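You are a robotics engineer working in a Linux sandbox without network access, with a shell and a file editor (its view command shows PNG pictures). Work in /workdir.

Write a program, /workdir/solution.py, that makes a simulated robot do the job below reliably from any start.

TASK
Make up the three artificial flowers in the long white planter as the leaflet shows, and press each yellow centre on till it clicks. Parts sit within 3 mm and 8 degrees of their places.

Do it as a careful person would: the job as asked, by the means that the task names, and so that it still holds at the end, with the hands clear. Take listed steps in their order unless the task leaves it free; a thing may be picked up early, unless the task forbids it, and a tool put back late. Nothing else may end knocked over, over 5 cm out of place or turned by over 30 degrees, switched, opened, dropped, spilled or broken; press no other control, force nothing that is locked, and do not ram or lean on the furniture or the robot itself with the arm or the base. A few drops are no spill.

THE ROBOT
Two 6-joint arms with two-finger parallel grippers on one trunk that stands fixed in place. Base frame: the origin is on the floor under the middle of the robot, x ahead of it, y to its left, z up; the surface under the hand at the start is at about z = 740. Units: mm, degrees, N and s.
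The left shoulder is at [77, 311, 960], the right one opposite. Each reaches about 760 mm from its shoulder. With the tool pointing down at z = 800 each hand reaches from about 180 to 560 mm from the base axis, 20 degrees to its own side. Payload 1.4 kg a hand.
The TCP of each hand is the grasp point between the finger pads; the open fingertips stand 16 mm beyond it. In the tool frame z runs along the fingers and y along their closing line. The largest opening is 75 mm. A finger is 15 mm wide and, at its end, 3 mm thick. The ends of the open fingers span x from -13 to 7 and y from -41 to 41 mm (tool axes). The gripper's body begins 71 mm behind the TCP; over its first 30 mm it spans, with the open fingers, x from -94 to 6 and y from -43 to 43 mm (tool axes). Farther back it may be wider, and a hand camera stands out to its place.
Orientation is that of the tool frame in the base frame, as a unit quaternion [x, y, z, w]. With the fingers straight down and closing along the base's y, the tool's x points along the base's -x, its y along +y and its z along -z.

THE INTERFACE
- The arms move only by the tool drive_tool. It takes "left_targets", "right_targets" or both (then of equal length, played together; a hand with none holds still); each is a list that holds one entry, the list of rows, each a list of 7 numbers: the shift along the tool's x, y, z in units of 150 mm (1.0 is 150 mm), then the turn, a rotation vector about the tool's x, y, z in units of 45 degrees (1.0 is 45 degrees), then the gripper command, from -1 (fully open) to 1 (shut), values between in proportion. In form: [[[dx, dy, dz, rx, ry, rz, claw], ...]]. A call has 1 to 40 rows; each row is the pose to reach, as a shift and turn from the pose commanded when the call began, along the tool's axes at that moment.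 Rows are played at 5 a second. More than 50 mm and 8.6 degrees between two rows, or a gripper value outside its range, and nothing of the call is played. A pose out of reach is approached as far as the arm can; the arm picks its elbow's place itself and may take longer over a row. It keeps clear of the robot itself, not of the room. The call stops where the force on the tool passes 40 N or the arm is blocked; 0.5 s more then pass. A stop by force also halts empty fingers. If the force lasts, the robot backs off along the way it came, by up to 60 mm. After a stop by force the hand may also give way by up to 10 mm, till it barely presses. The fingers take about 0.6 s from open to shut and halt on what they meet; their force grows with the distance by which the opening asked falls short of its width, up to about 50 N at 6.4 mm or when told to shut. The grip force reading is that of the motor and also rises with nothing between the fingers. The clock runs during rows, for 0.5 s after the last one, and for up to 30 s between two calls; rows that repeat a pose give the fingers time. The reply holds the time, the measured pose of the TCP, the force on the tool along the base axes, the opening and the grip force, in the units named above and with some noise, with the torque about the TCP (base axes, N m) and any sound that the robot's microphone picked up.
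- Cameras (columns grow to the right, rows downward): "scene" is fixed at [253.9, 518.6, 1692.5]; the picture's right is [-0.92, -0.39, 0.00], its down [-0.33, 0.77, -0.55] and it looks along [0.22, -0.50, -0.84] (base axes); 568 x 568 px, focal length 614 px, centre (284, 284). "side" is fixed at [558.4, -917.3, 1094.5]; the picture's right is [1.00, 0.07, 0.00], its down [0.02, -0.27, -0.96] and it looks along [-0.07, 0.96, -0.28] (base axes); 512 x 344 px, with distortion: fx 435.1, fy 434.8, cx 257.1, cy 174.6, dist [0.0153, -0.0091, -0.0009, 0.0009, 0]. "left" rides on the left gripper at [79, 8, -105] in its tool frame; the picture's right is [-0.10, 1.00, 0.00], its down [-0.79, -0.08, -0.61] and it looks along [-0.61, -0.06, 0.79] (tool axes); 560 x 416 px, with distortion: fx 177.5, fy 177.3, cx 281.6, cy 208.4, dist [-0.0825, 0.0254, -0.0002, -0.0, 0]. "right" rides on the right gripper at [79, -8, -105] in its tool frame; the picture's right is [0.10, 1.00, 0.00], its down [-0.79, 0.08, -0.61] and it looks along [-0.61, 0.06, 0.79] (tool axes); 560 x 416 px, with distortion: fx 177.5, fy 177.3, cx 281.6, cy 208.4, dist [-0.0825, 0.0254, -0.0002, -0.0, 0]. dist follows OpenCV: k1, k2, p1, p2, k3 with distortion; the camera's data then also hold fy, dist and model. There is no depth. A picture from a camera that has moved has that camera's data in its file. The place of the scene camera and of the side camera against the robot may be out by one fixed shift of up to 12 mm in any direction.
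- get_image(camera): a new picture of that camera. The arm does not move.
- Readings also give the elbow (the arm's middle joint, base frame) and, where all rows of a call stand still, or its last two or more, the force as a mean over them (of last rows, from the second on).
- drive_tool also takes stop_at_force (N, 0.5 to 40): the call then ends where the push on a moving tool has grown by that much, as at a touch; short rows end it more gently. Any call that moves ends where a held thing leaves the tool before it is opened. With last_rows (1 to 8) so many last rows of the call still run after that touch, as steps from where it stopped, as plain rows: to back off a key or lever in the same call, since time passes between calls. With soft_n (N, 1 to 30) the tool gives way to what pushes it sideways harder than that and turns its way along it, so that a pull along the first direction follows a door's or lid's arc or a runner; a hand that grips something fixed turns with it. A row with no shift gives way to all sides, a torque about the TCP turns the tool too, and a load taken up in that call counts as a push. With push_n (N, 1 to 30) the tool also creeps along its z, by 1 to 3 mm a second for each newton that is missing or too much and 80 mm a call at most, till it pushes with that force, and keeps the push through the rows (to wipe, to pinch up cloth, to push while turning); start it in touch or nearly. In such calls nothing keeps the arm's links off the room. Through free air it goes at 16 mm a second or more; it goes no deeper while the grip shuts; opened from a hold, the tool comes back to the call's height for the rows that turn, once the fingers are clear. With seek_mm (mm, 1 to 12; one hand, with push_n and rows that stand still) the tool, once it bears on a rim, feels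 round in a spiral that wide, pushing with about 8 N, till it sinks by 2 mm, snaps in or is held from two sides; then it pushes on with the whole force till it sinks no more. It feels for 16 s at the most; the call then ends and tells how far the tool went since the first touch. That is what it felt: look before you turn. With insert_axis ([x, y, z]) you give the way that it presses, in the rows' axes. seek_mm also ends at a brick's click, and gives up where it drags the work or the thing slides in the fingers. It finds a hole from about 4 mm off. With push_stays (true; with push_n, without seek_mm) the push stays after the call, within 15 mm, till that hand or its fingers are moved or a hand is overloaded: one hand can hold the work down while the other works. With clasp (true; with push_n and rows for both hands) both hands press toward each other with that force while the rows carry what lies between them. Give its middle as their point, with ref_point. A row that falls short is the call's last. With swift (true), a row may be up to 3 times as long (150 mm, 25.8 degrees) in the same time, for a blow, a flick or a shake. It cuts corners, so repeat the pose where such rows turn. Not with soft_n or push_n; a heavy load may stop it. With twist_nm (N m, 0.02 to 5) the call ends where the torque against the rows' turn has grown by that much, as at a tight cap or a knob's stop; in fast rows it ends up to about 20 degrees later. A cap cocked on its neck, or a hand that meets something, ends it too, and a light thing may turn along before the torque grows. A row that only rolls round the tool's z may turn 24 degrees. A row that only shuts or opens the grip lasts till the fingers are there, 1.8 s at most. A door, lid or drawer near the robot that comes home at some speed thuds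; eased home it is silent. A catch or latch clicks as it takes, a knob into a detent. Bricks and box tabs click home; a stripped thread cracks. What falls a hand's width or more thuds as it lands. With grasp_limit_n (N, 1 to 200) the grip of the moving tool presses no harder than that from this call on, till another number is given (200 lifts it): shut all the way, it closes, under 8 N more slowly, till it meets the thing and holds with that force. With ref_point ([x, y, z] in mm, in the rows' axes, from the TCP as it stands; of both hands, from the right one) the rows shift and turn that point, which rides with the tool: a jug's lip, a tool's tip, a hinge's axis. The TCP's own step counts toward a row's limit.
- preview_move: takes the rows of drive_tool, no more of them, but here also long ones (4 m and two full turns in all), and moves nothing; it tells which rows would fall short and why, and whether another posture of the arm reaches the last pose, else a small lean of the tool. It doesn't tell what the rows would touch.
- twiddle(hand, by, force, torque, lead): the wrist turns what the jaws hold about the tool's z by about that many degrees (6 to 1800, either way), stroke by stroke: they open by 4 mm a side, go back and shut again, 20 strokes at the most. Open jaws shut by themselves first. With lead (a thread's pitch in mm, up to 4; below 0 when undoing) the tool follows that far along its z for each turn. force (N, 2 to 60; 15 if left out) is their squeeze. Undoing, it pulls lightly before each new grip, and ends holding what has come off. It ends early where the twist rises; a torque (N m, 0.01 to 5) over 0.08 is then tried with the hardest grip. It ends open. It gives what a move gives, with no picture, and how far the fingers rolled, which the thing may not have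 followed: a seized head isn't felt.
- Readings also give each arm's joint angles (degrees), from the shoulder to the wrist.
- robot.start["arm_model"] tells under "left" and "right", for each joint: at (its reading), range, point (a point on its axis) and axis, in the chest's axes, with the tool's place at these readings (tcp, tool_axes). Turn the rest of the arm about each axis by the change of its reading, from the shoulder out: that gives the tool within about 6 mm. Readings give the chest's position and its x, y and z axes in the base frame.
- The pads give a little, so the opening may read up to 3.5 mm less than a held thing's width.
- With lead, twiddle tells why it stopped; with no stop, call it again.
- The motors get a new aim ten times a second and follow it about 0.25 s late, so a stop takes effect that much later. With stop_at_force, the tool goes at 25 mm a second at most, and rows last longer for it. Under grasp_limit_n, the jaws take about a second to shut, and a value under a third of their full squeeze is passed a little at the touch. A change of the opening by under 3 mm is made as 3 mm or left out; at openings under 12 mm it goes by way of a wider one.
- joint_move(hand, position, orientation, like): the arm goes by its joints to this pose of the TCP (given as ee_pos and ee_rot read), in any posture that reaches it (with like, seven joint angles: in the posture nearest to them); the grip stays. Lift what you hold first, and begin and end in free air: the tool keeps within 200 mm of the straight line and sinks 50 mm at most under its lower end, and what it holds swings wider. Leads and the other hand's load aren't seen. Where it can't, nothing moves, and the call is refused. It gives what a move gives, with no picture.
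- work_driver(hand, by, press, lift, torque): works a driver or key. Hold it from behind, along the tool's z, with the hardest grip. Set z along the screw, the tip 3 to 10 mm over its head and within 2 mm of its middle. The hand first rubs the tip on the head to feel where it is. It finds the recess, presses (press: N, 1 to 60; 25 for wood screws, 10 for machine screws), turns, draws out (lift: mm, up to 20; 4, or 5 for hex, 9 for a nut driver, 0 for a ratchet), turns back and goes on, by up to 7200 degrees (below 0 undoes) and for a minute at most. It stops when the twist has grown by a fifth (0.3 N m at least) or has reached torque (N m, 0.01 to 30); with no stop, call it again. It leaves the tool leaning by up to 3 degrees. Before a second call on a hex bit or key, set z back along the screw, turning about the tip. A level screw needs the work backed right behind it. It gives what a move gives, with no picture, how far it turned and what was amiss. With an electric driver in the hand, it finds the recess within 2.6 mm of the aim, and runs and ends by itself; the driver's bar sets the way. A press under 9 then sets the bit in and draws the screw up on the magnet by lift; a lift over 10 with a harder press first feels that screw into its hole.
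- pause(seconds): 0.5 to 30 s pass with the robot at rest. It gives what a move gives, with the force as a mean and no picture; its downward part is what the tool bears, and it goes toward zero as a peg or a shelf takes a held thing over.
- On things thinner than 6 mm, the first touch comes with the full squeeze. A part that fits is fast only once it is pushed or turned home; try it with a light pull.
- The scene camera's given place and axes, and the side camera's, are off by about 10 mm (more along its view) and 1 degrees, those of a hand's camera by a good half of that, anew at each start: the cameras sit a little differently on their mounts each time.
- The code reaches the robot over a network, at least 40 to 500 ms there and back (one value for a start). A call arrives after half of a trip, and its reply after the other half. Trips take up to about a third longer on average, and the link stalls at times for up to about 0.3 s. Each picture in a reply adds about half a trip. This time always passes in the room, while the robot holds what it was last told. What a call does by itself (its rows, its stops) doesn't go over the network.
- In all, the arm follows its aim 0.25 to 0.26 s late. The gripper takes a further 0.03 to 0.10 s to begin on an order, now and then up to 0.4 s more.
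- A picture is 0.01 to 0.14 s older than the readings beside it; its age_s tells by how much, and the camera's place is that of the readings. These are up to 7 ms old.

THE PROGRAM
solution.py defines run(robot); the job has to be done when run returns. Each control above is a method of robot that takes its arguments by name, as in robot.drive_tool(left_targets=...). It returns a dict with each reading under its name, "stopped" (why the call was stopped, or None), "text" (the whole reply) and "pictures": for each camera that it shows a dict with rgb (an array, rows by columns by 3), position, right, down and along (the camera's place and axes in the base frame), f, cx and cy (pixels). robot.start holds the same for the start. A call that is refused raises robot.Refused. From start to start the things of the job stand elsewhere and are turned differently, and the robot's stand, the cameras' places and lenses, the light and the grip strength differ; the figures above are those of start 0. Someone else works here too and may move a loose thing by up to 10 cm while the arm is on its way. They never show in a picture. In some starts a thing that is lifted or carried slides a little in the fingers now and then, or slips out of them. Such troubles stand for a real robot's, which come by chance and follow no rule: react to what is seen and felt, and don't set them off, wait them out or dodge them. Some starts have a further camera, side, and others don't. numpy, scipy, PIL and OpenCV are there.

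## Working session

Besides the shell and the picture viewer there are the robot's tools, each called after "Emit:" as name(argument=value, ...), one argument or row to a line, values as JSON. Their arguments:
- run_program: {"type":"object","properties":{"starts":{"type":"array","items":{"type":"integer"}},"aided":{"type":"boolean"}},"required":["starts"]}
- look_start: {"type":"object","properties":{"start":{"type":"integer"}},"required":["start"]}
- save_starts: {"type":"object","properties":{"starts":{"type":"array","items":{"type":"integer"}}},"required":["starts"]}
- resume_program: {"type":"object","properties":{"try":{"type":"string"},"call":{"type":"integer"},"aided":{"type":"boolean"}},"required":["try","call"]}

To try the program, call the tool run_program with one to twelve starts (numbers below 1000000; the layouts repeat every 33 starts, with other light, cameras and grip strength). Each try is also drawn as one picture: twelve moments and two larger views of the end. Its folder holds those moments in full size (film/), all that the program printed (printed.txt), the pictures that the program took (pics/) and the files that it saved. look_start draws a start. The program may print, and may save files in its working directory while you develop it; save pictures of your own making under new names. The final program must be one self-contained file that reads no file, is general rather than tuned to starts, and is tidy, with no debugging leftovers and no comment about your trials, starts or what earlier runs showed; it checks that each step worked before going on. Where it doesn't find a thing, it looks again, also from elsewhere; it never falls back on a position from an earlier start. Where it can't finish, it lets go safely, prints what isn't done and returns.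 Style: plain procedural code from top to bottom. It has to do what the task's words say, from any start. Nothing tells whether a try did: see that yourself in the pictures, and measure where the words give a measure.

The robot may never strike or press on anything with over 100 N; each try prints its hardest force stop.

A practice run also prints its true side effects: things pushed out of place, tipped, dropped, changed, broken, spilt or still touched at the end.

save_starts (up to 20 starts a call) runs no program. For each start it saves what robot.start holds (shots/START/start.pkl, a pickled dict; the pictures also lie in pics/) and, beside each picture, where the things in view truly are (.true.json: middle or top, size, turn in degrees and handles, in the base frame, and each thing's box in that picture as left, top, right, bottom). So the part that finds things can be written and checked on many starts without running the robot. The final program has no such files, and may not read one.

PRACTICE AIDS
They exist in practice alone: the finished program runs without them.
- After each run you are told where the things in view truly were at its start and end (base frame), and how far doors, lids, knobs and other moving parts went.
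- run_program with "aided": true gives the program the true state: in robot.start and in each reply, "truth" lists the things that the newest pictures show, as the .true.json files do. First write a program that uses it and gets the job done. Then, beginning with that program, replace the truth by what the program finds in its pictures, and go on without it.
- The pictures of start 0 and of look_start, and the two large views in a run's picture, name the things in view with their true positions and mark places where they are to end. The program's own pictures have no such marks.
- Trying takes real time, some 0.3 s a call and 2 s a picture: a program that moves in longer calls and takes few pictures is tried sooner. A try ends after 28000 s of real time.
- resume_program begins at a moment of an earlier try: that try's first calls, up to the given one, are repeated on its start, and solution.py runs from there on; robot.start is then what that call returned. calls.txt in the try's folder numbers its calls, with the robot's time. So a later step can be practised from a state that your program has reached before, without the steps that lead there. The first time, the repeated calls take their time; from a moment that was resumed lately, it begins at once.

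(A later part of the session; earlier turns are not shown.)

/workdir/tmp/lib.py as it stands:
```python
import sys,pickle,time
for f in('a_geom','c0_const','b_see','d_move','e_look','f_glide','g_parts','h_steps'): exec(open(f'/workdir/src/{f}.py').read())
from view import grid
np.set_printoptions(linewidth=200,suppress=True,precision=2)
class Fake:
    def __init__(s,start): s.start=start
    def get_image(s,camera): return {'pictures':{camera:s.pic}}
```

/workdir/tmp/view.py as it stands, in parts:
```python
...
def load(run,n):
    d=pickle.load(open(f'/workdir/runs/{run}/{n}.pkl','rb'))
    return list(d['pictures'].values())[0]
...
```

```bash
cd /workdir; cat src/g_parts.py src/x_dev.py; cat tmp/sum2.py tmp/blk.sh
```

```text
# ---------------------------------------------------------------- seeing the parts

def sideways(view, point, axis=UP):
    """The direction square to an axis and to the line of sight; it points to the viewer's right."""
    return unit(np.cross(point - view["at"], axis))


def strip(view, foot, top, across, pitch=1.0):
    """The picture along a line from foot to top at these offsets across it, and where it is inside."""
    line = foot + np.arange(0, np.linalg.norm(top - foot) + 0.01, pitch)[:, None] * unit(top - foot)
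    pixels = project(view, line[:, None] + across[:, None] * sideways(view, foot, top - foot))
    return sample(view["soft"], pixels), in_picture(view, pixels)


def leafy(colour):
    """How much a colour is like the dark green of stems and collars."""
    r, g, b = np.moveaxis(colour, -1, 0)
    return np.maximum(ramp((g - b) / (g + 8), 0.08, 0.25) * ramp(g - r, 0, 5), ramp(g, 45, 25))


def find_stem(view, foot, up, spans, reach):
    """Foot and top of the stem near a line, told from these spans of its length, and how much shows."""
    step, top = 0.25, foot + STEM * up
    across = np.arange(-reach - 7, reach + 7.01, step)
    colour, seen = strip(view, foot, top, across)
    rows = np.concatenate([np.arange(*span) for span in spans])
    colour, seen, half = colour[rows], seen[rows], np.where(rows > NECK, PIN, BAR)[:, None] / 2
    edge = np.linalg.norm(np.gradient(np.sqrt(colour + 4), step, axis=1), axis=2) * seen
    index, spread = np.arange(len(rows))[:, None], np.maximum(half, 1.7)

    def at(values, offsets):
        return map_coordinates(values, np.broadcast_arrays(index, (offsets - across[0]) / step), order=1)

    bar = np.sqrt(at(edge, across - spread) * at(edge, across + spread))
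    bar = np.tanh(bar / 0.8) * leafy(colour) * np.exp(-edge / (bar + 0.1))
    terms = np.c_[(rows - rows.mean()) / 60, np.ones(len(rows))]
    slopes, middles = np.arange(-9, 9.1, 0.3), across[np.abs(across) <= reach]
    sums = np.array([at(bar, middles + terms[:, :1] * slope).sum(0) for slope in slopes]) / max(seen.mean(1).sum(), 30)
    i, j = np.unravel_index(sums.argmax(), sums.shape)
    fit = np.array([slopes[i], middles[j]])
    for window in (1.5, 1.0):
        sides, heights = [], []
        for sign in (-1, 1):
            near = np.abs(across - (terms @ fit)[:, None] - sign * spread) < window
            summit, height = peak(edge, near)
            sides.append(across[0] + summit * step)
            heights.append(height)
        middle = np.mean(sides, 0)
        weight = np.tanh(np.min(heights, 0)) * ramp(np.abs(sides[1] - sides[0] - 2 * spread[:, 0]), 1.6, 0.8)
        for scale in (0.6, 0.3, 0.3):
            miss = middle - terms @ fit
            trust = weight / (1 + (miss / scale) ** 2)
            fit = fit + np.linalg.solve(terms.T @ (terms * trust[:, None]) + 0.02 * np.eye(2), terms.T @ (trust * miss))
    ends = np.polyval(fit, (np.array([0, STEM]) - rows.mean()) / 60)
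    return np.array([foot, top]) + ends[:, None] * sideways(view, foot, up), sums.max()


def find_neck(view, stem, covered):
    """By how much the thick part of a stem ends higher than expected, and how clearly it shows."""
    up, step = unit(stem[1] - stem[0]), 0.25
    colour = strip(view, stem[0] + (NECK - 22) * up, stem[0] + (NECK + 12) * up, np.arange(-2.5, 2.6), step)[0]
    level = np.sqrt(colour + 4)
    unlike = np.linalg.norm(level - np.median(level[:48], 0), axis=2).mean(1)
    smooth = gaussian_filter1d(unlike, 1 / step)
    if covered:
        least = minimum_filter1d(smooth, 15, origin=-7, mode="nearest")
        return np.argmax(least > 2) * step - 22, least.max() - 2
    least = np.minimum.accumulate(smooth[::-1])[::-1]
    rise = gaussian_filter1d(unlike, 0.8 / step, order=1) / step
    index, strength = peak((rise * np.exp(-np.roll(least, 12) / 2))[None], np.arange(len(rise)) > 48)
    return index[0] * step - 22, strength[0]


def find_stub(view, point, slack, width, tall, hue):
    """Middle of an upright cylinder's lower end, at most slack beside point, and how well it matches."""
    step, reach = 0.25, 18
    across = np.arange(-reach, reach + 0.01, step)
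    colour = strip(view, point - reach * UP, point + reach * UP, across, step)[0]
    level = np.sqrt(colour + 4)
    slope = abs(point[2] - view["at"][2]) / np.linalg.norm((point - view["at"])[:2])
    x, z = np.meshgrid(*[np.arange(-36, 37) * step] * 2)
    end = z + slope * np.sqrt(np.maximum(width ** 2 / 4 - x * x, 0))
    inside = (np.abs(x) < width / 2 - 1) & (end > 1) & (z < tall)

    def mean(values, mask):
        return cv2.filter2D(values.astype(np.float32), -1, (mask / mask.sum()).astype(np.float32))

    rise, slant = np.gradient(level, step, axis=(0, 1))
    walls = [np.linalg.norm(mean(slant, (np.abs(x - sign * width / 2) < 0.3) & (z > 0.9) & (z < tall)), axis=2)
             for sign in (-1, 1)]
    floor = np.linalg.norm(mean(rise, (np.abs(end) < 0.3) & (np.abs(x) > 2.4) & (np.abs(x) < width / 2 - 1)), axis=2)
    score = np.cbrt(walls[0] * walls[1] * floor) * mean((leafy if hue == "leafy" else golden)(colour), inside) ** 2
    score[:24], score[-24:], score[:, np.abs(across) > slack] = 0, 0, 0
    i, j = np.unravel_index(score.argmax(), score.shape)
    near = np.abs(np.arange(len(across)) - j) < 5
    column = np.mean([peak(wall[i][None], near)[0][0] for wall in walls])
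    return point + (column * step - reach) * sideways(view, point) + (i * step - reach) * UP, score[i, j]


def find_ring(view, point, opening):
    """How far to the right of point a ring stands between the open fingers, told from its mirror symmetry."""
    step = 0.3
    across = np.arange(-opening / 2, opening / 2 + 0.01, step)
    colour = strip(view, point - 5 * UP, point + 8 * UP, across, step)[0]
    slant = np.tanh(np.gradient(np.sqrt(colour + 4), step, axis=1) / 0.3)
    mirrored = -np.fft.irfft(np.fft.rfft(slant, 2 * len(across), axis=1) ** 2, axis=1).sum((0, 2))
    offsets = across[0] + np.arange(len(mirrored)) * step / 2
    return across[0] + peak(mirrored[None], np.abs(offsets) < 7)[0][0] * step / 2


def underside(slope, step):
    """Radius, bearing and height of the points of a ring that show round its bore from below."""
    x, z, y = np.meshgrid(*[np.arange(-14, 14.01, step)] * 2, np.arange(-20, 20, 0.2))
    radius = np.hypot(x, y)
    solid = z + slope * y > (radius > HUB) * (LIP + 1.1 * (radius - HUB))
    first = solid.argmax(2)[..., None]
    radius, y, z = (np.take_along_axis(values, first, 2)[..., 0] for values in (radius, y, z))
    return np.where(solid.any(2), radius, 99), np.degrees(np.arctan2(y, x[..., 0])), z + slope * y


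def find_bore(view, point, petals):
    """Middle of a ring's bore seen from below near point, and how well it matches."""
    def blurred(image, width, height=None):
        return cv2.GaussianBlur(image.astype(np.float32), (0, 0), sigmaX=width / step, sigmaY=(height or width) / step)

    def dark_marks(image):
        marks = cv2.morphologyEx(image, cv2.MORPH_BLACKHAT, cv2.getStructuringElement(cv2.MORPH_ELLIPSE, (13, 13)))
        return marks - blurred(marks, 1.1)

    step, reach, period = 0.4, 30.0, 360 / petals
    span = np.arange(-reach, reach + 0.01, step)
    colour = strip(view, point - reach * UP, point + reach * UP, span, step)[0].astype(np.float32)
    marks = dark_marks(np.sqrt(colour.mean(2)))
    radius, angle, height = underside((point[2] - view["at"][2]) / np.linalg.norm((point - view["at"])[:2]), step)
    scores = []
    for petal in np.arange(6) * period / 6:
        cleft = period / 2 - np.abs(wrap(angle - petal, period)) < 0.18 * period * ramp(radius, 10, HUB)
        shade = np.where(radius > 16, 0.35, np.where(height < 0.15, radius < 2.4, 0.3 + 0.7 * (cleft | (height < LIP))))
        scores.append(cv2.matchTemplate(marks, dark_marks(blurred(1 - shade, 0.9)), cv2.TM_CCOEFF_NORMED,
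                                        mask=(radius < 12).astype(np.float32)))
    scores = np.nan_to_num(scores, posinf=0.0).max(0)
    i, j = np.add(np.unravel_index(scores.argmax(), scores.shape), len(radius) // 2)
    dark, index = -blurred(np.sqrt(colour[..., 1]), 0.8, 0.3), np.arange(len(span))
    row = peak(dark[None, :, j], np.abs(index - i) < 3)[0][0]
    column = peak(dark[None, round(row)], np.abs(index - j) < 4)[0][0]
    return point + (column * step - reach) * sideways(view, point) + (row * step - reach) * UP, scores.max()


def find_petals(view, bore, petals):
    """The bearing of a ring's petals, told from the clefts between them on the near side of its bore."""
    angles = np.radians(bearing(view["at"] - bore) + np.linspace(-360, 360, 61) / petals)
    radius, angle = np.meshgrid(np.arange(7, 10, 0.3), angles, indexing="ij")
    points = bore + np.stack([radius * np.cos(angle), radius * np.sin(angle), LIP + (radius - HUB) / 2], -1)
    grey = np.log(sample(view["rgb"].mean(2), project(view, points)) + 4)
    return np.degrees(np.angle((grey * np.hanning(61) * np.exp(1j * petals * angle)).mean())) / petals


def find_hole(view, hole):
    """Middle of the dark hole near a point on the foam, or None."""
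    span = np.arange(-9, 9.1, 0.4)
    grid = hole + np.stack([*np.meshgrid(span, span), np.zeros((len(span),) * 2)], -1)
    pixels = project(view, grid)
    green, seen = sample(view["soft"][..., 1], pixels), in_picture(view, pixels, 0)
    foam, darkest = np.percentile(green, 65), green.min()
    weight = ramp(green, darkest + 0.35 * (foam - darkest) + 0.01, darkest + 0.1 * (foam - darkest)) * seen
    if darkest > 0.6 * foam or weight.sum() < 25:
        return None
    return (grid * weight[..., None]).sum((0, 1)) / weight.sum()


def cross(views, points):
    """Where on the plan two views' lines of sight through these points cross."""
    ways = np.array([sideways(view, point) for view, point in zip(views, points)])
    return np.linalg.solve(ways[:, :2], (ways * points).sum(1))


def height_at(view, point, place):
    """Height at which the line of sight through point passes a place on the plan."""
    way = point - view["at"]
    return view["at"][2] + way[2] * np.linalg.norm(place - view["at"][:2]) / np.linalg.norm(way[:2])


def on_line(line, z):
    return line[0] + (line[1] - line[0]) * (z - line[0][2]) / (line[1][2] - line[0][2])


def carried(view, pose, into):
    """A view from a frame in which the planter stands at pose, in the frame where it stands at into."""
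    spin = turn([0, 0, into[2] - pose[2]])
    return dict(view, at=spin @ (view["at"] - [*pose[:2], 0]) + [*into[:2], 0], axes=spin @ view["axes"])


def plumb(views, bars, z):
    """Where, at height z, the line runs that two views see as these bars."""
    normals = np.array([unit(np.cross(bar[0] - view["at"], bar[1] - view["at"])) for view, bar in zip(views, bars)])
    offsets = np.array([normal @ view["at"] for normal, view in zip(normals, views)])
    return np.r_[np.linalg.solve(normals[:, :2], offsets - normals[:, 2] * z), z]


def find_bead(view, foot, top):
    """Height of the bead on the stem that runs from foot to top."""
    across = np.array([-8.0, -4.7, 4.7, 8.0])
    colour, seen = strip(view, foot, top, across)
    level = np.sqrt(colour + 4)
    step = np.minimum(*(np.linalg.norm(level[:, k] - level[:, k + 1], axis=1) for k in (0, 2))) * seen.all(1)
    dark = -level[:, 1:3, 1].mean(1)
    bump = gaussian_filter1d(dark, 1.5) - gaussian_filter1d(dark, 6.0)
    return foot[2] + unit(top - foot)[2] * peak((bump * np.tanh(step / 2))[None])[0][0]

import glob, pickle, sys, traceback
np.set_printoptions(linewidth=200, suppress=True, precision=1)
DEV = {"tag": "", "n": 0, "rb": None, "T": {}}
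def truth(name, near=None):
    T = [t for t in DEV["rb"].last.get("truth", []) if name in t["name"]]
    if near is not None and T:
        T = [min(T, key=lambda t: np.linalg.norm(np.array(t["centre"])[:len(near)] - near))]
    return " ".join("(%d %d %d y%d t%d)" % (*t["centre"], t["yaw"], t["tilt"]) for t in T)
def keep(name, arm, view=None):
    view = photo(arm) if view is None else view
    slim = {k: view[k] for k in ("f", "c", "dist", "at", "axes", "q", "tcp", "tool")}
    slim["jpg"] = cv2.imencode(".png", np.clip(view["rgb"], 0, 255).astype("u1"))[1]
    slim["state"] = arm["state"].copy(); slim["cov"] = arm["cov"].copy(); slim["width"] = arm["width"]; slim["hand"] = arm["hand"]
    slim["truth"] = DEV["rb"].last.get("truth", [])
    pickle.dump(slim, open(name + ".pkl", "wb"))
    return view
class Counted:
    def __init__(s, robot, n=0): s.r = robot; s.n = n; s.start = robot.start; s.last = robot.start; s.Refused = robot.Refused; DEV["rb"] = s
    def __getattr__(s, name):
        def call(**kw):
            s.n += 1; s.last = getattr(s.r, name)(**kw)
            if s.last.get("stopped") or s.last.get("heard"): print("  !!", s.n, name, s.last.get("stopped"), s.last.get("heard"))
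            DEV["t"] = s.last.get("t") or DEV.get("t")
            return s.last
        return call
def checkpoint(name, *arms):
    rb = DEV["rb"]
    pickle.dump((rb.n, [{k: v for k, v in a.items() if k not in ("robot", "log")} for a in arms]), open(f"ck_{name}.pkl", "wb"))
    print("CHECKPOINT", name, "call", rb.n, "t", DEV.get("t"))
def restore(robot):
    n, arms = pickle.loads(CK)
    rb = Counted(robot, n)
    for a in arms: a["robot"] = rb
    return arms
def wrapf(name, post=None, pre=None):
    f = globals()[name]
    def g(*a, **k):
        c = pre(*a, **k) if pre else None
        r = f(*a, **k)
        if post: post(r, c, *a, **k)
        return r
    globals()[name] = g
NAME = {"s": "stem", "C": "collar", "L": "large", "S": "small", "Y": "centre"}
def tt(arm):
    c = corner(arm); n = NAME.get(DEV["tag"][:1], "stem")
    return truth(n, c) + (" stem" + truth("stem", np.r_[c[:2], 840]).replace("stem board", "") if n != "stem" else "")
def _locate(r, c, arm, view, kind):
    print("  locate", arm["hand"], kind, r, "%.2f" % arm.get("share", 0), arm["state"][POSE[kind]], arm["state"][DRIFT])
    DEV["n"] += 1
    keep(f"{DEV['tag']}_loc{DEV['n']}_{kind[0]}{int(r)}", arm, view)
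wrapf("locate", _locate)
def _views(r, c, arm, helper): DEV["views"] = r
wrapf("both_views", _views)
def _sight(r, c, arm, helper, held):
    DEV["i"] = DEV.get("i", 0) + 1; g = held.get("log"); v = DEV["views"]
    txt = "" if g is None else "stems %.2f %.2f match %s neck %.1f %.2f" % (*g["scores"], np.array2string(np.array(g["match"]), precision=2), g["neck"], g["clear"])
    if g and DEV["i"] == 1: txt += " side %.1f %.1f" % tuple((st[1] - on_stem(arm, held["k"], STEM)) @ sideways(w, st[1]) for w, st in zip(v, g["stems"]))
    if r is None or DEV["i"] in (1, 9): keep(f"{DEV['tag']}_a{DEV['i']}", arm, v[0]); keep(f"{DEV['tag']}_w{DEV['i']}", arm, v[1])
    DEV["last"] = (arm, v)
    if r is None: print("   ", DEV["i"], "NOT SEEN", txt, tt(arm)); return
    lever = levers(arm, r[0]); h = r[0][2] - r[2][2]; miss = (r[2] - r[0] - lever[:, 1] / -lever[2, 1] * h)[:2]
    print("   ", DEV["i"], "miss", miss, "h %.1f" % h, "twist", r[1], txt + DEV.pop("roll", ""), tt(arm).split(" stem")[0])
wrapf("sight_stem", _sight); wrapf("sight_part", _sight)
def _align(r, c, arm, *a):
    keep(f"{DEV['tag']}_a{DEV['i']}", arm, DEV["last"][1][0]); keep(f"{DEV['tag']}_w{DEV['i']}", arm, DEV["last"][1][1]); print("  aligned", r)
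wrapf("align", _align)
wrapf("dip", lambda r, c, arm, d, **k: print("  dip %.1f" % d, corner(arm) - c, tt(arm)), lambda arm, *a, **k: corner(arm))
wrapf("lift", lambda r, c, arm, d, *a: print("  lift %.1f" % d, corner(arm) - c, "w", arm["width"], tt(arm)), lambda arm, *a, **k: corner(arm))
wrapf("set_claw", lambda r, c, arm, d, **k: print("  claw", d, arm["width"], c, "->", tt(arm)), lambda arm, *a, **k: tt(arm))
wrapf("thread", lambda r, c, *a: print("  THREAD", DEV["tag"], r, "sights", DEV["i"]))
wrapf("watch", lambda r, c, arm, helper, part, k, aside=0: aside and print("  NOTE watch again", DEV["tag"], aside))
wrapf("grasp", lambda r, c, arm, part: r or print("  NOTE grasp failed", DEV["tag"]), lambda arm, part: part is STALK or keep(DEV["tag"] + "_v" + "'" * len(glob.glob(DEV["tag"] + "_v*")), arm))
wrapf("straddle", lambda r, c, *a: r or print("  NOTE straddle failed", DEV["tag"]))
wrapf("shift_of", lambda r, c, arm, kind: (r is None or r > 20) and print("  NOTE shift", DEV["tag"], arm["hand"], kind, r))
def _let(r, c, arm): DEV["let"] = DEV["rb"].n
wrapf("fetch", lambda r, c, arm, *a: keep(DEV["tag"] + "_p", arm))
wrapf("press_home", lambda r, c, arm: print("  PRESS", r, tt(arm), truth("planter")))
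def _solve(r, c, arm, tcp, *a):
    if r[1] > 1 and DEV.get("lastmiss") != DEV["rb"].n: print("  MISS %.1f" % r[1], np.array(tcp)); DEV["lastmiss"] = DEV["rb"].n
wrapf("solve", _solve)
def score(k):
    T = DEV["rb"].last.get("truth", []); P = [t for t in T if "planter" in t["name"]]
    if not P: return "?"
    y = P[0]["yaw"]; c = placed([*P[0]["centre"][:2], y], [70 * (1 - k), 0, 20 * (k == 1)]); out = []
    for n, z, yaw, per in (("stem", 829, 0, 0), ("collar", 839, LEAVES[k], 180), ("large", 887, 0, 360 / 7), ("small", 897, 0, 60), ("centre", 906, 0, 0)):
        for t in T:
            d = np.array(t["centre"]) - c - [0, 0, z]
            if n in t["name"] and np.hypot(*d[:2]) < 30: out.append("%s(%.0f %.0f %.0f%s t%d)" % (n[:2], *(d + 1e-3), " y%.0f" % wrap(t["yaw"] - y - yaw, per) if per else "", t["tilt"]))
    return " ".join(out).replace("-0 ", "0 ").replace("-0)", "0)") + " P(%d %d y%d)" % (*P[0]["centre"][:2], y)
def step(tag, f, arm, helper, *a):
    DEV["tag"], DEV["i"] = tag, 0; print("=====", tag, "call", DEV["rb"].n, "t", DEV.get("t"))
    checkpoint(tag, *sorted((arm, helper), key=lambda a: a["hand"]))
    try: f(arm, helper, *a)
    except Unfinished as e:
        print("UNFINISHED", tag, e); keep(tag + "_fa", arm); keep(tag + "_fw", helper); raise
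    keep(tag + "_x", arm); keep(tag + "_y", helper); p = on_stem(arm, a[-1], 110)
    print("END", tag, "t", DEV.get("t"), score(a[-1]))
def whole(robot, first=None, last=None):
    sys.stdout = open("out.txt", "w", buffering=1)
    if first: L, R = restore(robot)
    else:
        rb = Counted(robot); L, R = make_arm(rb, "left"), make_arm(rb, "right")
        for arm, board in ((L, "stem board"), (R, "ring board")):
            prepare(arm); print("mount", arm["state"][12:18]); survey(arm, "planter", board)
    plan = [(f"s{k}", plant_stem, L, R, STALK, k) for k in range(3)] + [(f"C{k}", fit_collar, L, R, COLLAR, k) for k in range(3)]
    plan += [(f"{t}{k}", fit_ring, R, L, ring, k) for t, ring in (("L", LARGE), ("S", SMALL)) for k in (0, 2, 1)]
    plan += [(f"Y{k}", fit_centre, L, R, CENTRE, k) for k in (0, 2, 1)]
    tags = [p[0] for p in plan]
    try:
        for p in plan[tags.index(first) if first else 0:tags.index(last) + 1 if last else 99]:
            step(*p)
    except Unfinished:
        put_back(L); put_back(R)
    stand_back(L); stand_back(R)
    checkpoint("end", L, R)
import sys,re,glob
for d in sorted(glob.glob(f'/workdir/runs/{sys.argv[1]}_start*')):
    out=[]; tag=''; worst=''
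    for l in open(d+'/out.txt'):
        l=l.rstrip()
        if l.startswith('====='): tag=l.split()[1]
        m=re.match(r'\s+THREAD \S+ (\S+) sights (\d+)',l)
        if m and (m[1]=='None' or int(m[2])>11): out.append(f'{tag}[{m[1][:4]}/{m[2]}]')
        elif l.startswith('END'):
            t=l.split()[3]
            for n,a in re.findall(r'(\w+)\((.*?)\)',l):
                if n=='P': continue
                a=a.split(); bad=max(abs(int(x)) for x in a[:3])>2 or abs(int(a[2]))>0 or int(a[-1][1:])>1 or (len(a)>4 and abs(int(a[3][1:]))>4)
                if bad: out.append(f'{tag}:{n}({" ".join(a)})')
        elif re.search(r'UNFIN|PRESS False|MISS [1-9]\d|!!|Trace|Error|NOTE',l) and 'snap' not in l:
            out.append(tag+' '+re.sub(r'; the commanded pose.*one|drive_tool |stopped in |\.\d+| hand|NOTE ','',l.strip())[:90])
    print('##',d[-3:] if d[-4]=='t' else d.split('start')[1],tag,t,' | '.join(out))
awk "/^===== $3/,/^END $3|UNFINISHED/" /workdir/runs/$1_start$2/out.txt | grep -vE "CHECK|locate|=====" | sed 's/ stem(.*//; s/  */ /g; s/\[ /[/g; s/ \]/]/g' | cut -c1-${4:-130}
```

```bash
cd /workdir; for r in 036 038 039 040; do echo "== $r"; for d in runs/${r}_start*; do awk '/^===== /{tag=$2} /^  claw 0 /{ if (tag ~ /^L/) printf "%s:%s ", tag, $3 } END{print ""}' $d/out.txt; done | tr '\n' '|'; echo; done; bash tmp/blk.sh 040 136 L0 150 | head -30
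```

```text
== 036
L0:56.1 L2:56.1 L1:56.4 |L0:56.2 L2:54.2 L1:56.2 |L0:56.1 L2:56.1 L1:56.1 |L0:56.2 L2:56.2 L1:56.2 |L0:56.1 L2:56.1 L1:56.1 |L0:56.3 L2:56.3 L1:56.1 |L0:56.3 L2:56.3 L1:56.3 |L0:56.1 L2:56.1 L1:56.1 |L0:56.2 L2:56.2 L1:56.2 ||
== 038
L0:56.2 L2:56.2 L1:56.2 |L0:56.3 L2:56.3 L1:56.3 |L0:56.2 L2:56.2 L1:56.2 |L0:56.3 L2:56.3 L1:56.3 |L0:56.0 L2:56.2 L1:56.2 ||L0:56.0 L2:56.0 L1:56.0 |L0:56.3 L2:56.3 L1:54.2 |L0:56.2 L2:56.2 L1:56.4 |L0:56.2 L2:56.2 L1:56.2 |
== 039
L0:56.2 L2:56.2 L1:56.2 |L0:56.3 L2:56.3 L1:56.3 |L0:56.3 L2:56.3 L1:56.3 |L0:56.1 L2:56.1 L1:56.1 |L0:56.0 L2:56.0 L1:56.0 |L0:56.3 L2:56.3 L1:56.3 |L0:0.0 L0:2.7 L0:0.0 L0:2.7 |L0:56.2 L2:56.2 L1:56.2 |L0:56.2 L2:56.2 L1:56.4 |L0:56.1 L2:56.1 L1:56.1 |
== 040
L0:50.6 L0:55.3 L2:56.2 L1:56.2 |L0:56.3 L2:54.2 L1:54.0 |L0:56.3 L2:56.3 L1:54.1 |L0:56.2 L2:56.2 L1:54.0 |L0:56.0 L2:56.3 L1:56.3 |L0:56.1 L2:56.1 L1:56.1 ||L0:56.0 L2:56.0 L1:50.2 L1:50.0 L1:53.8 |
 LEVEL 0 [1. -1.5 1.9] [-0. 0.3 0.] rest 1.0 match 0.0
 LEVEL 1 [-0.1 -0.2 1.4] [-0. 0.2 0.] rest 1.2 match 0.0
 claw 0 50.6 (585 -239 756 y90 t0)
 claw 66 65.6 (584 -239 757 y105 t8)
 lift 30.0 [1.8 -0.4 29.7] w 65.6 (585 -240 756 y105 t0)
 NOTE grasp failed L0
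 LEVEL 0 [-0. -0.2 -0.7] [-0. 0.2 0.] rest 0.6 match 0.0
 claw 0 55.3 (585 -240 756 y105 t0)
 lift 25.0 [-0.3 0. 23.2] w 55.3 (585 -241 779 y105 t0)
 1 miss [-3.6 1.1] h 15.1 twist [-1.1 2.4 -11.6] stems 0.83 0.92 match 0.77 neck 13.1 0.69 side -2.9 0.8 roll 13.3 13.3 spin -11.4 (532 -103 926 y126 
 2 miss [2.3 -0.5] h 9.6 twist [-0.4 1. 0.8] stems 0.74 0.90 match 0.78 neck 13.1 1.00 roll 10.9 12.1 spin -10.0 (527 -100 921 y115 t1)
 3 miss [-0.6 -0.2] h 11.1 twist [-0.3 1.6 0.] stems 0.75 0.90 match 0.78 neck 13.1 1.00 roll 15.0 13.1 spin -11.2 (529 -101 922 y114 t1)
 4 miss [0.1 0.2] h 11.0 twist [-0.3 1.5 -0.1] stems 0.75 0.90 match 0.78 neck 13.1 1.00 roll 13.5 13.2 spin -11.3 (528 -101 922 y114 t1)
 aligned 10.986328443248567
 dip 24.0 [-2.2 -0.9 -24.3] (526 -102 898 y114 t2)
 THREAD L0 13.290697013952695 sights 4
 dip 9.7 [-1.3 -0.3 -9.4] (525 -103 888 y114 t3)
 claw 64.4 64.1 (525 -103 888 y114 t3)
 lift 25.0 [-0.1 -0. 22.3] w 64.1 (527 -100 887 y114 t0)
 CONFIRM 694 200 True
END L0 t 465.3 st(1 1 0 t0) co(1 1 0 y2 t0) la(0 2 0 y1 t0) P(531 -32 y-93)
```

```bash
cd /workdir; for r in 036 038 039 040; do for T in S C Y; do echo "== $r $T"; for d in runs/${r}_start*; do awk -v T=$T '/^===== /{tag=$2} /^  claw 0 /{ if (substr(tag,1,1)==T) printf "%s ", $3 } END{print ""}' $d/out.txt; done | tr '\n' '|'; echo; done; done; bash tmp/blk.sh 040 168 C2 170 | head -30
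```

```text
== 036 S
37.7 37.4 37.4 |37.2 37.4 37.0 0.0 0.0 2.3 |37.4 37.4 37.4 |37.4 37.4 37.4 |37.5 37.5 37.5 |37.0 37.4 37.4 |37.6 37.4 37.4 |37.2 37.4 37.4 |37.4 37.4 37.4 ||
== 036 C
11.9 11.9 11.9 |11.6 11.8 11.9 |11.9 11.9 11.9 |11.9 11.9 11.9 |12.0 11.7 12.0 |12.0 12.0 11.8 |12.0 12.0 12.0 |11.9 11.9 11.9 |12.0 12.0 12.0 ||
== 036 Y
10.9 10.9 10.5 ||10.9 10.9 10.9 |10.8 11.2 11.2 |11.1 10.8 10.8 |10.9 10.7 10.7 |10.7 10.7 10.7 |10.8 10.8 11.0 |10.9 0.0 10.5 ||
== 038 S
37.4 37.0 36.1 |37.2 37.2 37.4 |37.4 38.0 37.3 |37.6 37.4 37.2 |37.2 37.4 37.2 ||37.5 37.0 37.5 |37.1 37.8 37.4 |37.5 37.3 37.3 |37.1 37.1 37.1 |
== 038 C
11.9 11.9 11.9 |12.0 12.0 12.0 |11.8 11.6 12.0 |11.9 11.7 11.7 |11.6 11.6 11.6 ||11.8 11.5 11.8 |11.5 11.9 11.9 |11.6 11.9 11.9 |11.9 11.9 11.9 |
== 038 Y
|10.7 0.0 10.9 0.0 10.7 0.0 10.7 |10.7 0.0 10.7 0.0 10.7 |10.7 0.0 10.7 9.9 0.0 |10.8 10.8 10.8 ||0.0 10.6 0.0 10.6 |10.8 0.0 0.0 0.0 0.0 ||0.0 10.8 10.8 10.8 |
== 039 S
37.4 37.4 37.3 |37.2 37.2 37.6 |37.4 37.4 37.2 |37.4 37.4 37.4 |37.5 37.5 37.5 |37.4 37.4 37.4 ||37.4 37.0 37.4 |37.4 37.4 37.7 |37.1 37.2 37.2 |
== 039 C
11.6 11.8 11.8 |11.8 12.0 12.0 |11.9 11.6 11.7 |11.7 11.9 11.9 |11.8 11.5 11.5 |11.9 11.5 11.5 |11.6 11.6 11.6 |11.8 11.5 11.8 |12.0 12.0 12.0 |0.0 11.9 11.9 11.6 |
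== 039 Y
10.8 0.0 10.8 10.7 |10.9 10.9 11.1 |10.9 10.7 0.0 11.1 10.7 10.7 |11.0 10.8 0.0 11.0 |10.9 10.6 10.6 |10.8 10.8 10.8 ||10.7 10.7 10.7 |11.2 10.9 10.9 |11.1 10.6 11.1 |
== 040 S
37.3 37.4 37.4 |37.4 37.8 37.6 |37.4 37.4 37.4 |37.5 37.5 37.5 |37.8 37.4 37.4 |37.2 37.5 37.5 ||37.4 37.4 37.4 |
== 040 C
11.9 11.8 11.9 |12.0 12.0 12.0 |11.7 11.7 11.7 |11.9 11.9 11.9 |11.9 11.9 11.9 |11.7 11.7 11.7 |12.0 12.0 11.8 |12.0 12.0 12.5 |
== 040 Y
10.9 10.7 10.7 |10.9 10.5 10.9 |10.9 10.5 10.9 |10.8 10.5 10.8 |10.8 10.5 10.8 |10.8 10.8 10.8 ||10.8 10.6 11.0 |
 LEVEL 0 [-0.1 1.5 -1.4] [-0.1 -1. 1.2] rest 1.0 match 3.2
 LEVEL 1 [0.7 1.1 -1.2] [-0.1 -2. 1.2] rest 1.4 match 3.1
 LEVEL 2 [0.7 0.7 -1.] [-0.1 -2. 1.2] rest 1.3 match 3.2
 claw 0 12.5 (550 335 772 y6 t0)
 lift 25.0 [1.1 0.4 24.8] w 12.5 (551 336 796 y-19 t0)
 1 miss [2.6 0.3] h 26.5 twist [0.9 2.8 -0.2] stems 0.84 0.87 match [4.04 3.16] neck 4.2 0.68 side -0.2 -4.4 (539 34 928 y-17 t3)
 2 miss [0.6 0.9] h 28.8 twist [1.2 3.5 -0.4] stems 0.86 0.86 match [4.12 3.34] neck 4.2 1.00 (541 34 930 y-17 t3)
 3 miss [0.3 0.3] h 28.8 twist [1.1 3.6 -0.6] stems 0.87 0.87 match [3.94 3.5] neck 4.2 1.00 (541 35 930 y-17 t3)
 aligned 28.83580222583555
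 dip 30.8 [-2.1 1.4 -29.5] (539 36 901 y-17 t1)
 THREAD C2 0.6213253897201412 sights 3
 4 miss [1.6 -1.1] h 12.4 twist [-0.6 0.9 -0.5] stems 0.95 0.89 match [3.63 4.52] neck 4.2 1.00 (539 36 901 y-17 t1)
 5 miss [0.4 -0.] h 14.4 twist [-0.4 1.4 -0.5] stems 0.96 0.89 match [3.86 4.36] neck 4.2 1.00 (541 35 903 y-17 t1)
 aligned 14.369777962976059
 dip 26.4 [-2.5 1.8 -24.7] (538 37 879 y-17 t2)
 THREAD C2 10.298192915038612 sights 5
 lift -39.7 [0.5 -0.7 -38.6] w 12.5 (539 36 841 y-17 t2)
 claw 21.5 21.5 (539 36 841 y-17 t2)
 lift 25.0 [1. -0.6 24.8] w 21.5 (539 36 839 y-17 t0)
 CONFIRM 912 100 True
END C2 t 414.8 st(1 1 0 t0) co(1 1 0 y-24 t0) P(547 -34 y-83)
```

```bash
cd /workdir/tmp; cat t93.py; cat kv.py; cat zv.py; ls ../runs/040_start168 | grep C2
```

```text
from zv import *
ims=[]
for n in sys.argv[2:]:
    if ':' in n: run,n=n.split(':')
    try: v=loadv(run+'/',n)
    except Exception as e: continue
    c=v['tcp']+v['tool']@CORNER
    im=front(v,c,(32,20),.16); im=(255*(im/255.)**.7).astype('u1')
    cv2.putText(im,run[-3:]+' '+n,(5,15),0,.5,(0,255,255),1); ims.append(im)
grid(ims,int(sys.argv[1]))
from zv import *
ims=[]
for n in sys.argv[2:]:
    if ':' in n: run,n=n.split(':')
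    im=(255*(loadv(run,n)['rgb']/255.)**.75).astype('u1')[::-1,::-1,::-1].copy(); cv2.putText(im,run[3:]+' '+n,(5,15),0,.5,(0,255,255),1); ims.append(im)
grid(ims,int(sys.argv[1]))
from lib import *
import glob
def loadv(run,n):
    v=pickle.load(open(glob.glob(f"/workdir/runs/{run}"+("" if run.endswith("/") else "*"))[0]+f'/{n}.pkl','rb')); v['rgb']=(cv2.imdecode(v['jpg'],1) if 'jpg' in v else v['rgb']).astype('f4'); v['soft']=cv2.GaussianBlur(v['rgb'],(0,0),.8); balance(v,np.ones(3)); return v
def front(v,c,half=(20,20),res=.125,gain=1.0,img=None):
    d=c-v['at']; e=unit(np.cross(d,UP)); u=unit(np.cross(e,d))
    x,y=np.meshgrid(np.arange(-half[0],half[0],res),np.arange(half[1],-half[1],-res)); px=project(v,c+x[...,None]*e+y[...,None]*u).astype('f4')
    return np.clip(cv2.remap(v['rgb'] if img is None else img,px[...,0],px[...,1],cv2.INTER_CUBIC)[...,::-1]*gain,0,255).astype('u1').copy()
C2_a1.pkl
C2_a3.pkl
C2_a5.pkl
C2_b.pkl
C2_loc23_p1.pkl
C2_loc24_s1.pkl
C2_loc25_s1.pkl
C2_loc26_p1.pkl
C2_p.pkl
C2_v.pkl
C2_w1.pkl
C2_w3.pkl
C2_w5.pkl
C2_x.pkl
C2_y.pkl
ck_C2.pkl
```

```bash
cd /workdir/tmp; python kv.py 3 040_start168/:C2_v 040_start168/:C2_p 040_start168/:C2_a1 040_start168/:C0_v 040_start168/:C0_p 040_start168/:C0_a1 040_start168/:C1_p 040_start166/:C2_p 040_start165/:C2_p
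```

```text
(no output)
```

View /workdir/tmp/v.png

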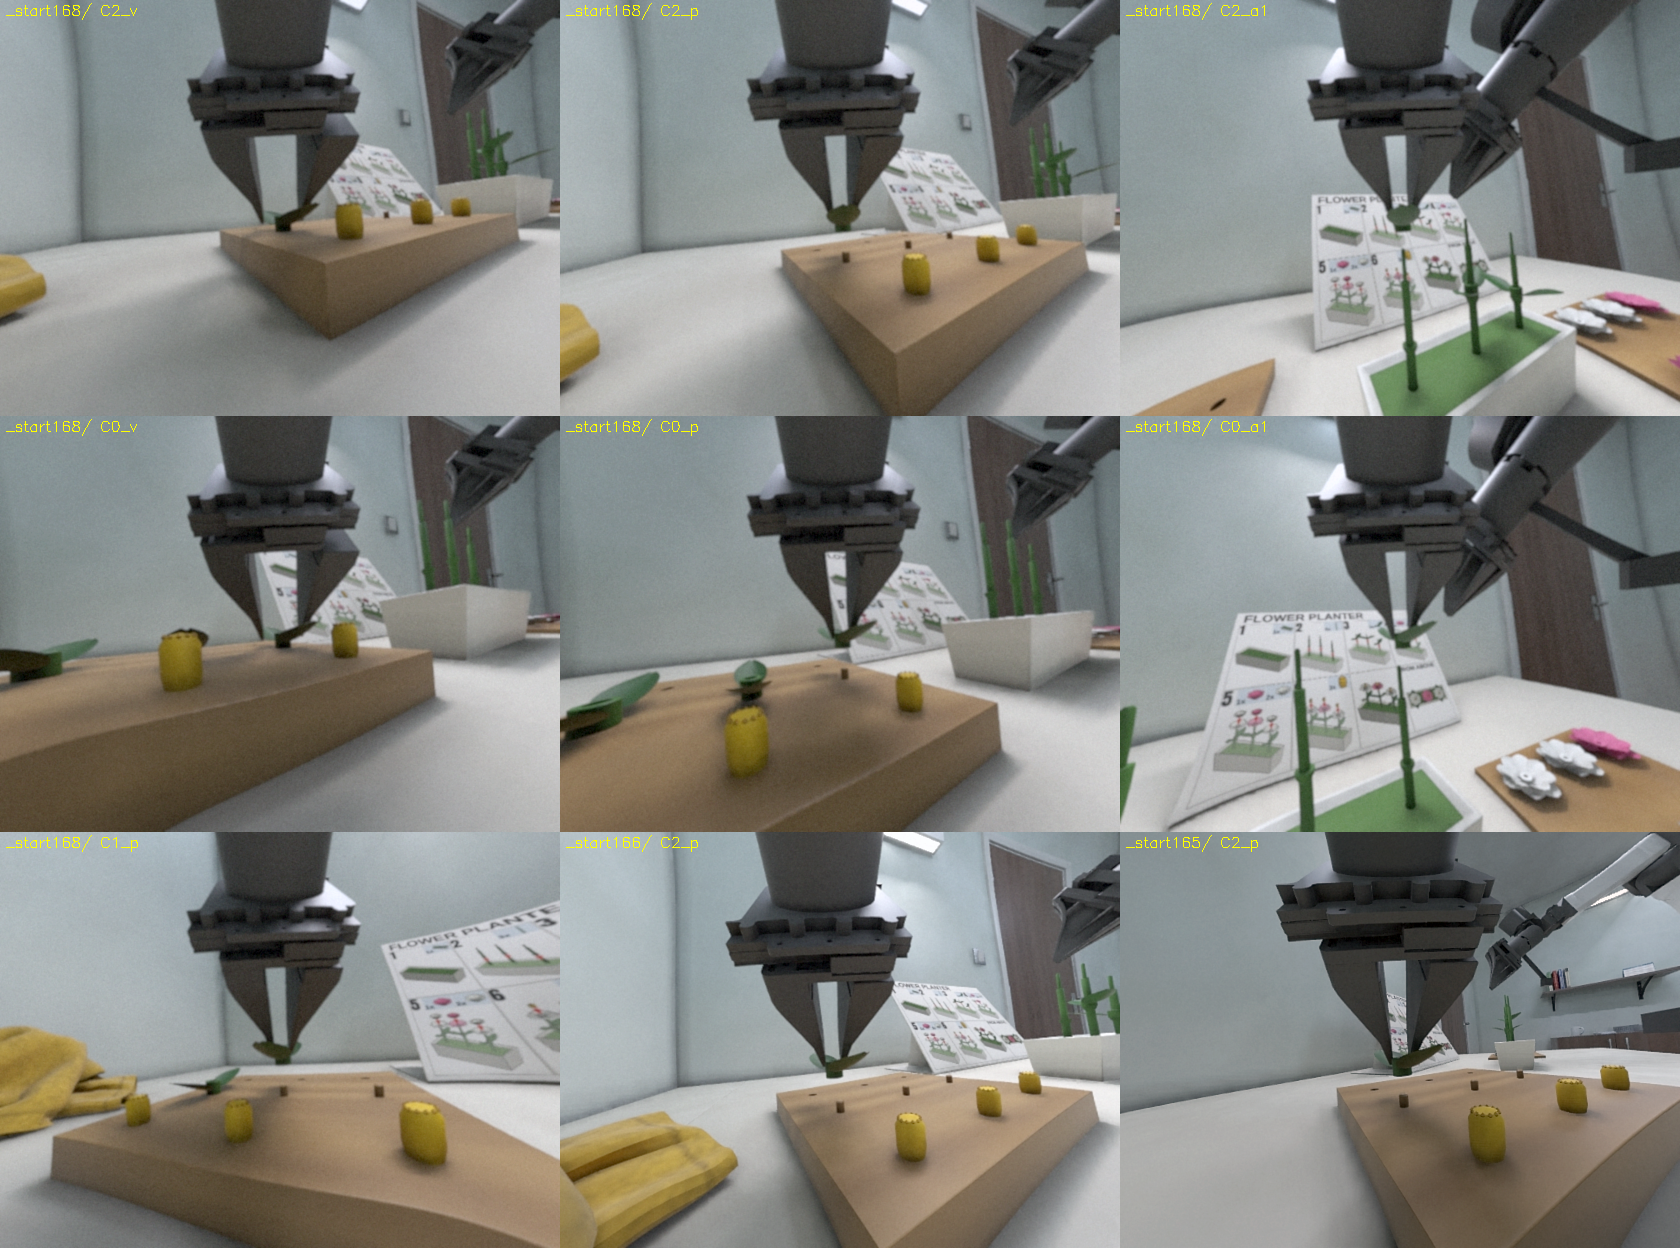

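```bash
cd /workdir; awk '/^===== C2/,0' runs/040_start167/out.txt | cut -c1-170 | head -30; awk '/^===== S1/,0' runs/038_start160/out.txt | cut -c1-170 | head -30; ls runs/040_start167 | grep -v pkl; grep -l "slipped" runs/*/out.txt
```

```text
===== C2 call 253 t 309.2
CHECKPOINT C2 call 253 t 309.2
  locate right planter True 0.81 [557.5 -48.2 -97.9] [ 0.   0.1  0.1 -0.1  0.3 -0.2]
  locate left stem board True 0.72 [569.7 292.4  22.2] [-0.   0.1  0.1  0.1 -0.3  0.5]
  locate left stem board True 0.74 [569.5 295.3  21.6] [ 0.1  0.   0.1  0.1 -0.1  0.3]
  LEVEL 0 [1.1 5.4 0.9] [-0.2 -4.3  1. ] rest 0.2 match 3.5
  LEVEL 1 [ 0.3 -0.1  0.4] [-0.2 -3.5  1. ] rest 0.1 match 3.7
  claw 0 11.8 (543 354 772 y23 t0) stem(546 22 829 y72 t0) -> (543 355 772 y23 t0) stem(546 22 829 y72 t0)
  lift 25.0 [ 0.7  0.1 26.2] w 11.8 (543 355 798 y23 t0) stem(546 22 829 y72 t0)
  locate left planter True 0.93 [ 532.3  -52.9 -100.8] [ 0.1  0.1 -0.  -0.3  0.3 -0.4]
  !! 276 drive_tool stopped in row 8 (left hand): the held thing left the tool; the commanded pose is now the measured one thud
UNFINISHED C2 a leaf collar has slipped out of the fingers
CHECKPOINT end call 281 t 353.4
===== S1 call 535 t 840.8
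CHECKPOINT S1 call 535 t 840.8
  locate left planter True 0.88 [553.9 -45.9 -78.1] [-0.1 -0.1  0.   0.1  0.1 -0.2]
  locate right ring board True 1.00 [ 542.3 -330.4    5. ] [ 0.  -0.2 -0.1  0.2  0.2 -0.3]
  locate right ring board True 0.84 [ 543.1 -330.4    4.7] [ 0.  -0.   0.  -0.   0.1 -0. ]
  LEVEL [-1.1 -0.9 -1. ] [0. 0. 0.] match 0.0
  claw 0 37.3 (481 -260 757 y96 t0) stem(568 -112 829 y65 t0) -> (481 -261 758 y95 t4) stem(568 -112 829 y65 t0)
  lift 25.0 [ 2.7  0.4 26.2] w 37.3 (484 -260 784 y95 t4) stem(568 -112 829 y65 t0)
  locate right planter True 0.93 [570.8 -42.6 -79.2] [ 0.1  0.1  0.  -0.3  0.3 -0.3]
  !! 555 drive_tool stopped in row 9 (right hand): the held thing left the tool; the commanded pose is now the measured one None
UNFINISHED S1 a small ring has slipped out of the fingers
CHECKPOINT end call 560 t 894.0
calls.txt
film
film.png
out.txt
pics
printed.txt
solution.py
runs/036_start150/out.txt
runs/038_start160/out.txt
runs/040_start167/out.txt
```

```bash
cd /workdir; cat runs/040_start167/printed.txt | tail -40 | cut -c1-250; tail -8 runs/040_start167/calls.txt | cut -c1-200; grep -n "left the tool" runs/*/out.txt | cut -c1-150; python - <<'E'
import pickle
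for r,n in (('040_start167','C2_fa'),('040_start167','C2_fw'),('038_start160','S1_fa'),('038_start160','S1_fw')):
    v=pickle.load(open(f'runs/{r}/{n}.pkl','rb')); print(r,n,v['tcp'].round(), v['width'])
    for t in v['truth']:
        if any(x in t['name'] for x in ('collar','small','planter')): print('  ',t['name'],t['centre'],t['yaw'],t['tilt'])
E
```

```text
274 341.9 s drive_tool
275 342.0 s get_image
276 344.9 s drive_tool
277 345.7 s joint_move
278 345.8 s get_image
279 346.0 s get_image
280 350.1 s drive_tool
281 353.4 s drive_tool
runs/032_start109/out.txt:135:  !! 236 drive_tool stopped in row 2 (right hand): the held thing left the tool; the commanded pose is now the measured 
runs/036_start136/out.txt:263:  !! 538 drive_tool stopped in row 6 (right hand): the held thing left the tool; the commanded pose is now the measured 
runs/036_start150/out.txt:329:  !! 671 drive_tool stopped in row 8 (left hand): the held thing left the tool; the commanded pose is now the measured o
runs/038_start153/out.txt:326:  !! 644 drive_tool stopped in row 4 (left hand): the held thing left the tool; the commanded pose is now the measured o
runs/038_start160/out.txt:277:  !! 555 drive_tool stopped in row 9 (right hand): the held thing left the tool; the commanded pose is now the measured 
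runs/040_start167/out.txt:140:  !! 276 drive_tool stopped in row 8 (left hand): the held thing left the tool; the commanded pose is now the measured o
040_start167 C2_fa [538.  23. 945.] 0.5
   flower planter [534.0, -47.0, 770.0] -100.0 0
   leaf collar [643.0, 131.0, 750.0] 126.0 0
   small petal ring [472.0, -400.0, 757.0] 96.0 0
   leaf collar [533.0, -47.0, 859.0] -65.0 0
   small petal ring [458.0, -261.0, 757.0] 96.0 0
   leaf collar [522.0, -116.0, 839.0] -10.0 0
   small petal ring [465.0, -330.0, 757.0] 96.0 0
040_start167 C2_fw [577. -98. 974.] 4.0
   flower planter [534.0, -47.0, 770.0] -100.0 0
   leaf collar [643.0, 131.0, 750.0] 126.0 0
   small petal ring [472.0, -400.0, 757.0] 96.0 0
   leaf collar [533.0, -47.0, 859.0] -65.0 0
   small petal ring [458.0, -261.0, 757.0] 96.0 0
   leaf collar [522.0, -116.0, 839.0] -10.0 0
   small petal ring [465.0, -330.0, 757.0] 96.0 0
038_start160 S1_fa [567. -49. 964.] 0.0
   flower planter [555.0, -44.0, 770.0] -79.0 0
   leaf collar [541.0, 25.0, 839.0] 12.0 0
   small petal ring [568.0, -112.0, 897.0] 159.0 0
   leaf collar [557.0, -43.0, 859.0] -44.0 2
   small petal ring [575.0, -45.0, 921.0] 174.0 35
   leaf collar [568.0, -112.0, 839.0] 12.0 0
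   small petal ring [541.0, 25.0, 897.0] 159.0 0
038_start160 S1_fw [465. -82. 947.] 3.2
   flower planter [555.0, -44.0, 770.0] -79.0 0
   leaf collar [541.0, 25.0, 839.0] 12.0 0
   small petal ring [568.0, -112.0, 897.0] 159.0 0
   leaf collar [557.0, -43.0, 859.0] -44.0 2
   small petal ring [575.0, -45.0, 921.0] 174.0 35
   leaf collar [568.0, -112.0, 839.0] 12.0 0
   small petal ring [541.0, 25.0, 897.0] 159.0 0
```

View /workdir/runs/040_start167/film.png

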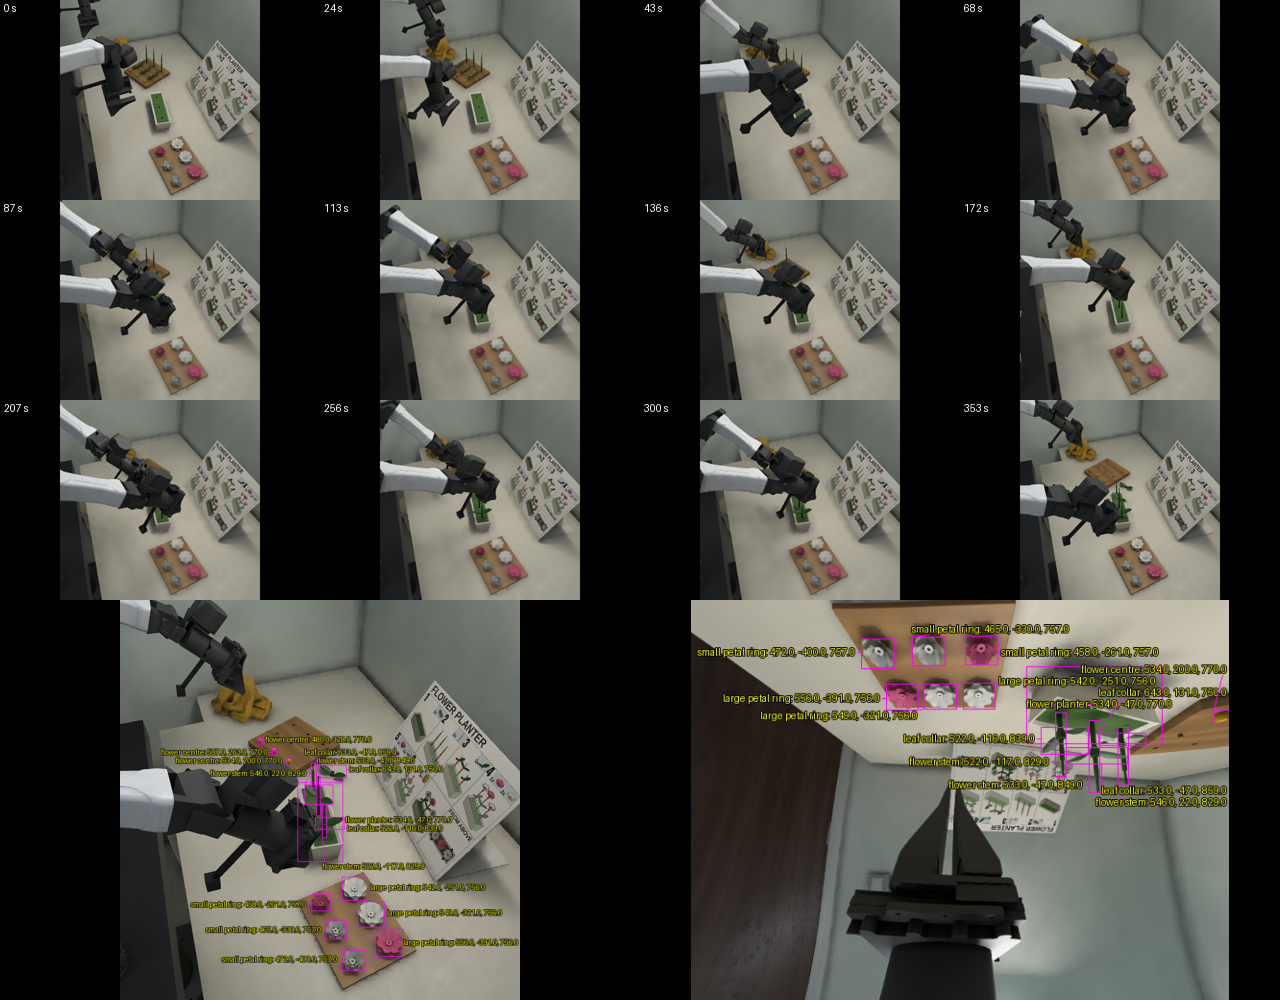

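```bash
cd /workdir/tmp; ls ../runs/040_start167 | grep C2_; awk '/^===== Y/,0' ../runs/036_start150/out.txt | tail -12 | cut -c1-170; python t93.py 4 040_start167:C2_v 040_start167:C2_p 040_start167:$(ls ../runs/040_start167 | grep 'C2_loc.*_p1' | tail -1 | sed 's/.pkl//') 040_start167:C0_p 038_start160:S1_v 038_start160:S1_p 038_start160:S0_p 038_start160:S2_p 040_start168:C2_v 040_start168:C2_p 040_start168:C0_v 040_start168:C0_p
```

```text
C2_fa.pkl
C2_fw.pkl
C2_loc22_p1.pkl
C2_loc23_s1.pkl
C2_loc24_s1.pkl
C2_loc25_p1.pkl
C2_p.pkl
C2_v.pkl
  locate left stem board True 0.74 [588.1 285.8  11.3] [ 0.   0.1  0.1  0.  -0.3  0.4]
  LEVEL -1.9 -4.2 match 1.61 side 4.1
  creep -4.2 [2.3 1.3 4.6] calls 6
  claw 0 10.5 (493 328 771 y111 t7) stem(530 10 829 y65 t0) -> (493 330 771 y111 t7) stem(530 10 829 y65 t0)
  lift 25.0 [-10.9  -1.5  10.8] w 10.4 (482 329 781 y111 t6) stem(530 10 829 y65 t0)
  locate left planter False 0.74 [553.9 -59.9 -80.2] [ 0.   0.1  0.1  0.  -0.3  0.4]
  NOTE shift Y2 left planter None
  !! 671 drive_tool stopped in row 8 (left hand): the held thing left the tool; the commanded pose is now the measured one thud, thud
  locate left planter True 0.83 [ 581.2 -158.5  -87.6] [-0.  -0.5 -0.5 -0.3  0.  -0. ]
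  locate left planter True 0.84 [ 570.  -154.5  -87. ] [-0.   0.1 -0.1 -0.1 -0.1  0.1]
UNFINISHED Y2 a centre has slipped out of the fingers
CHECKPOINT end call 680 t 1076.8
```

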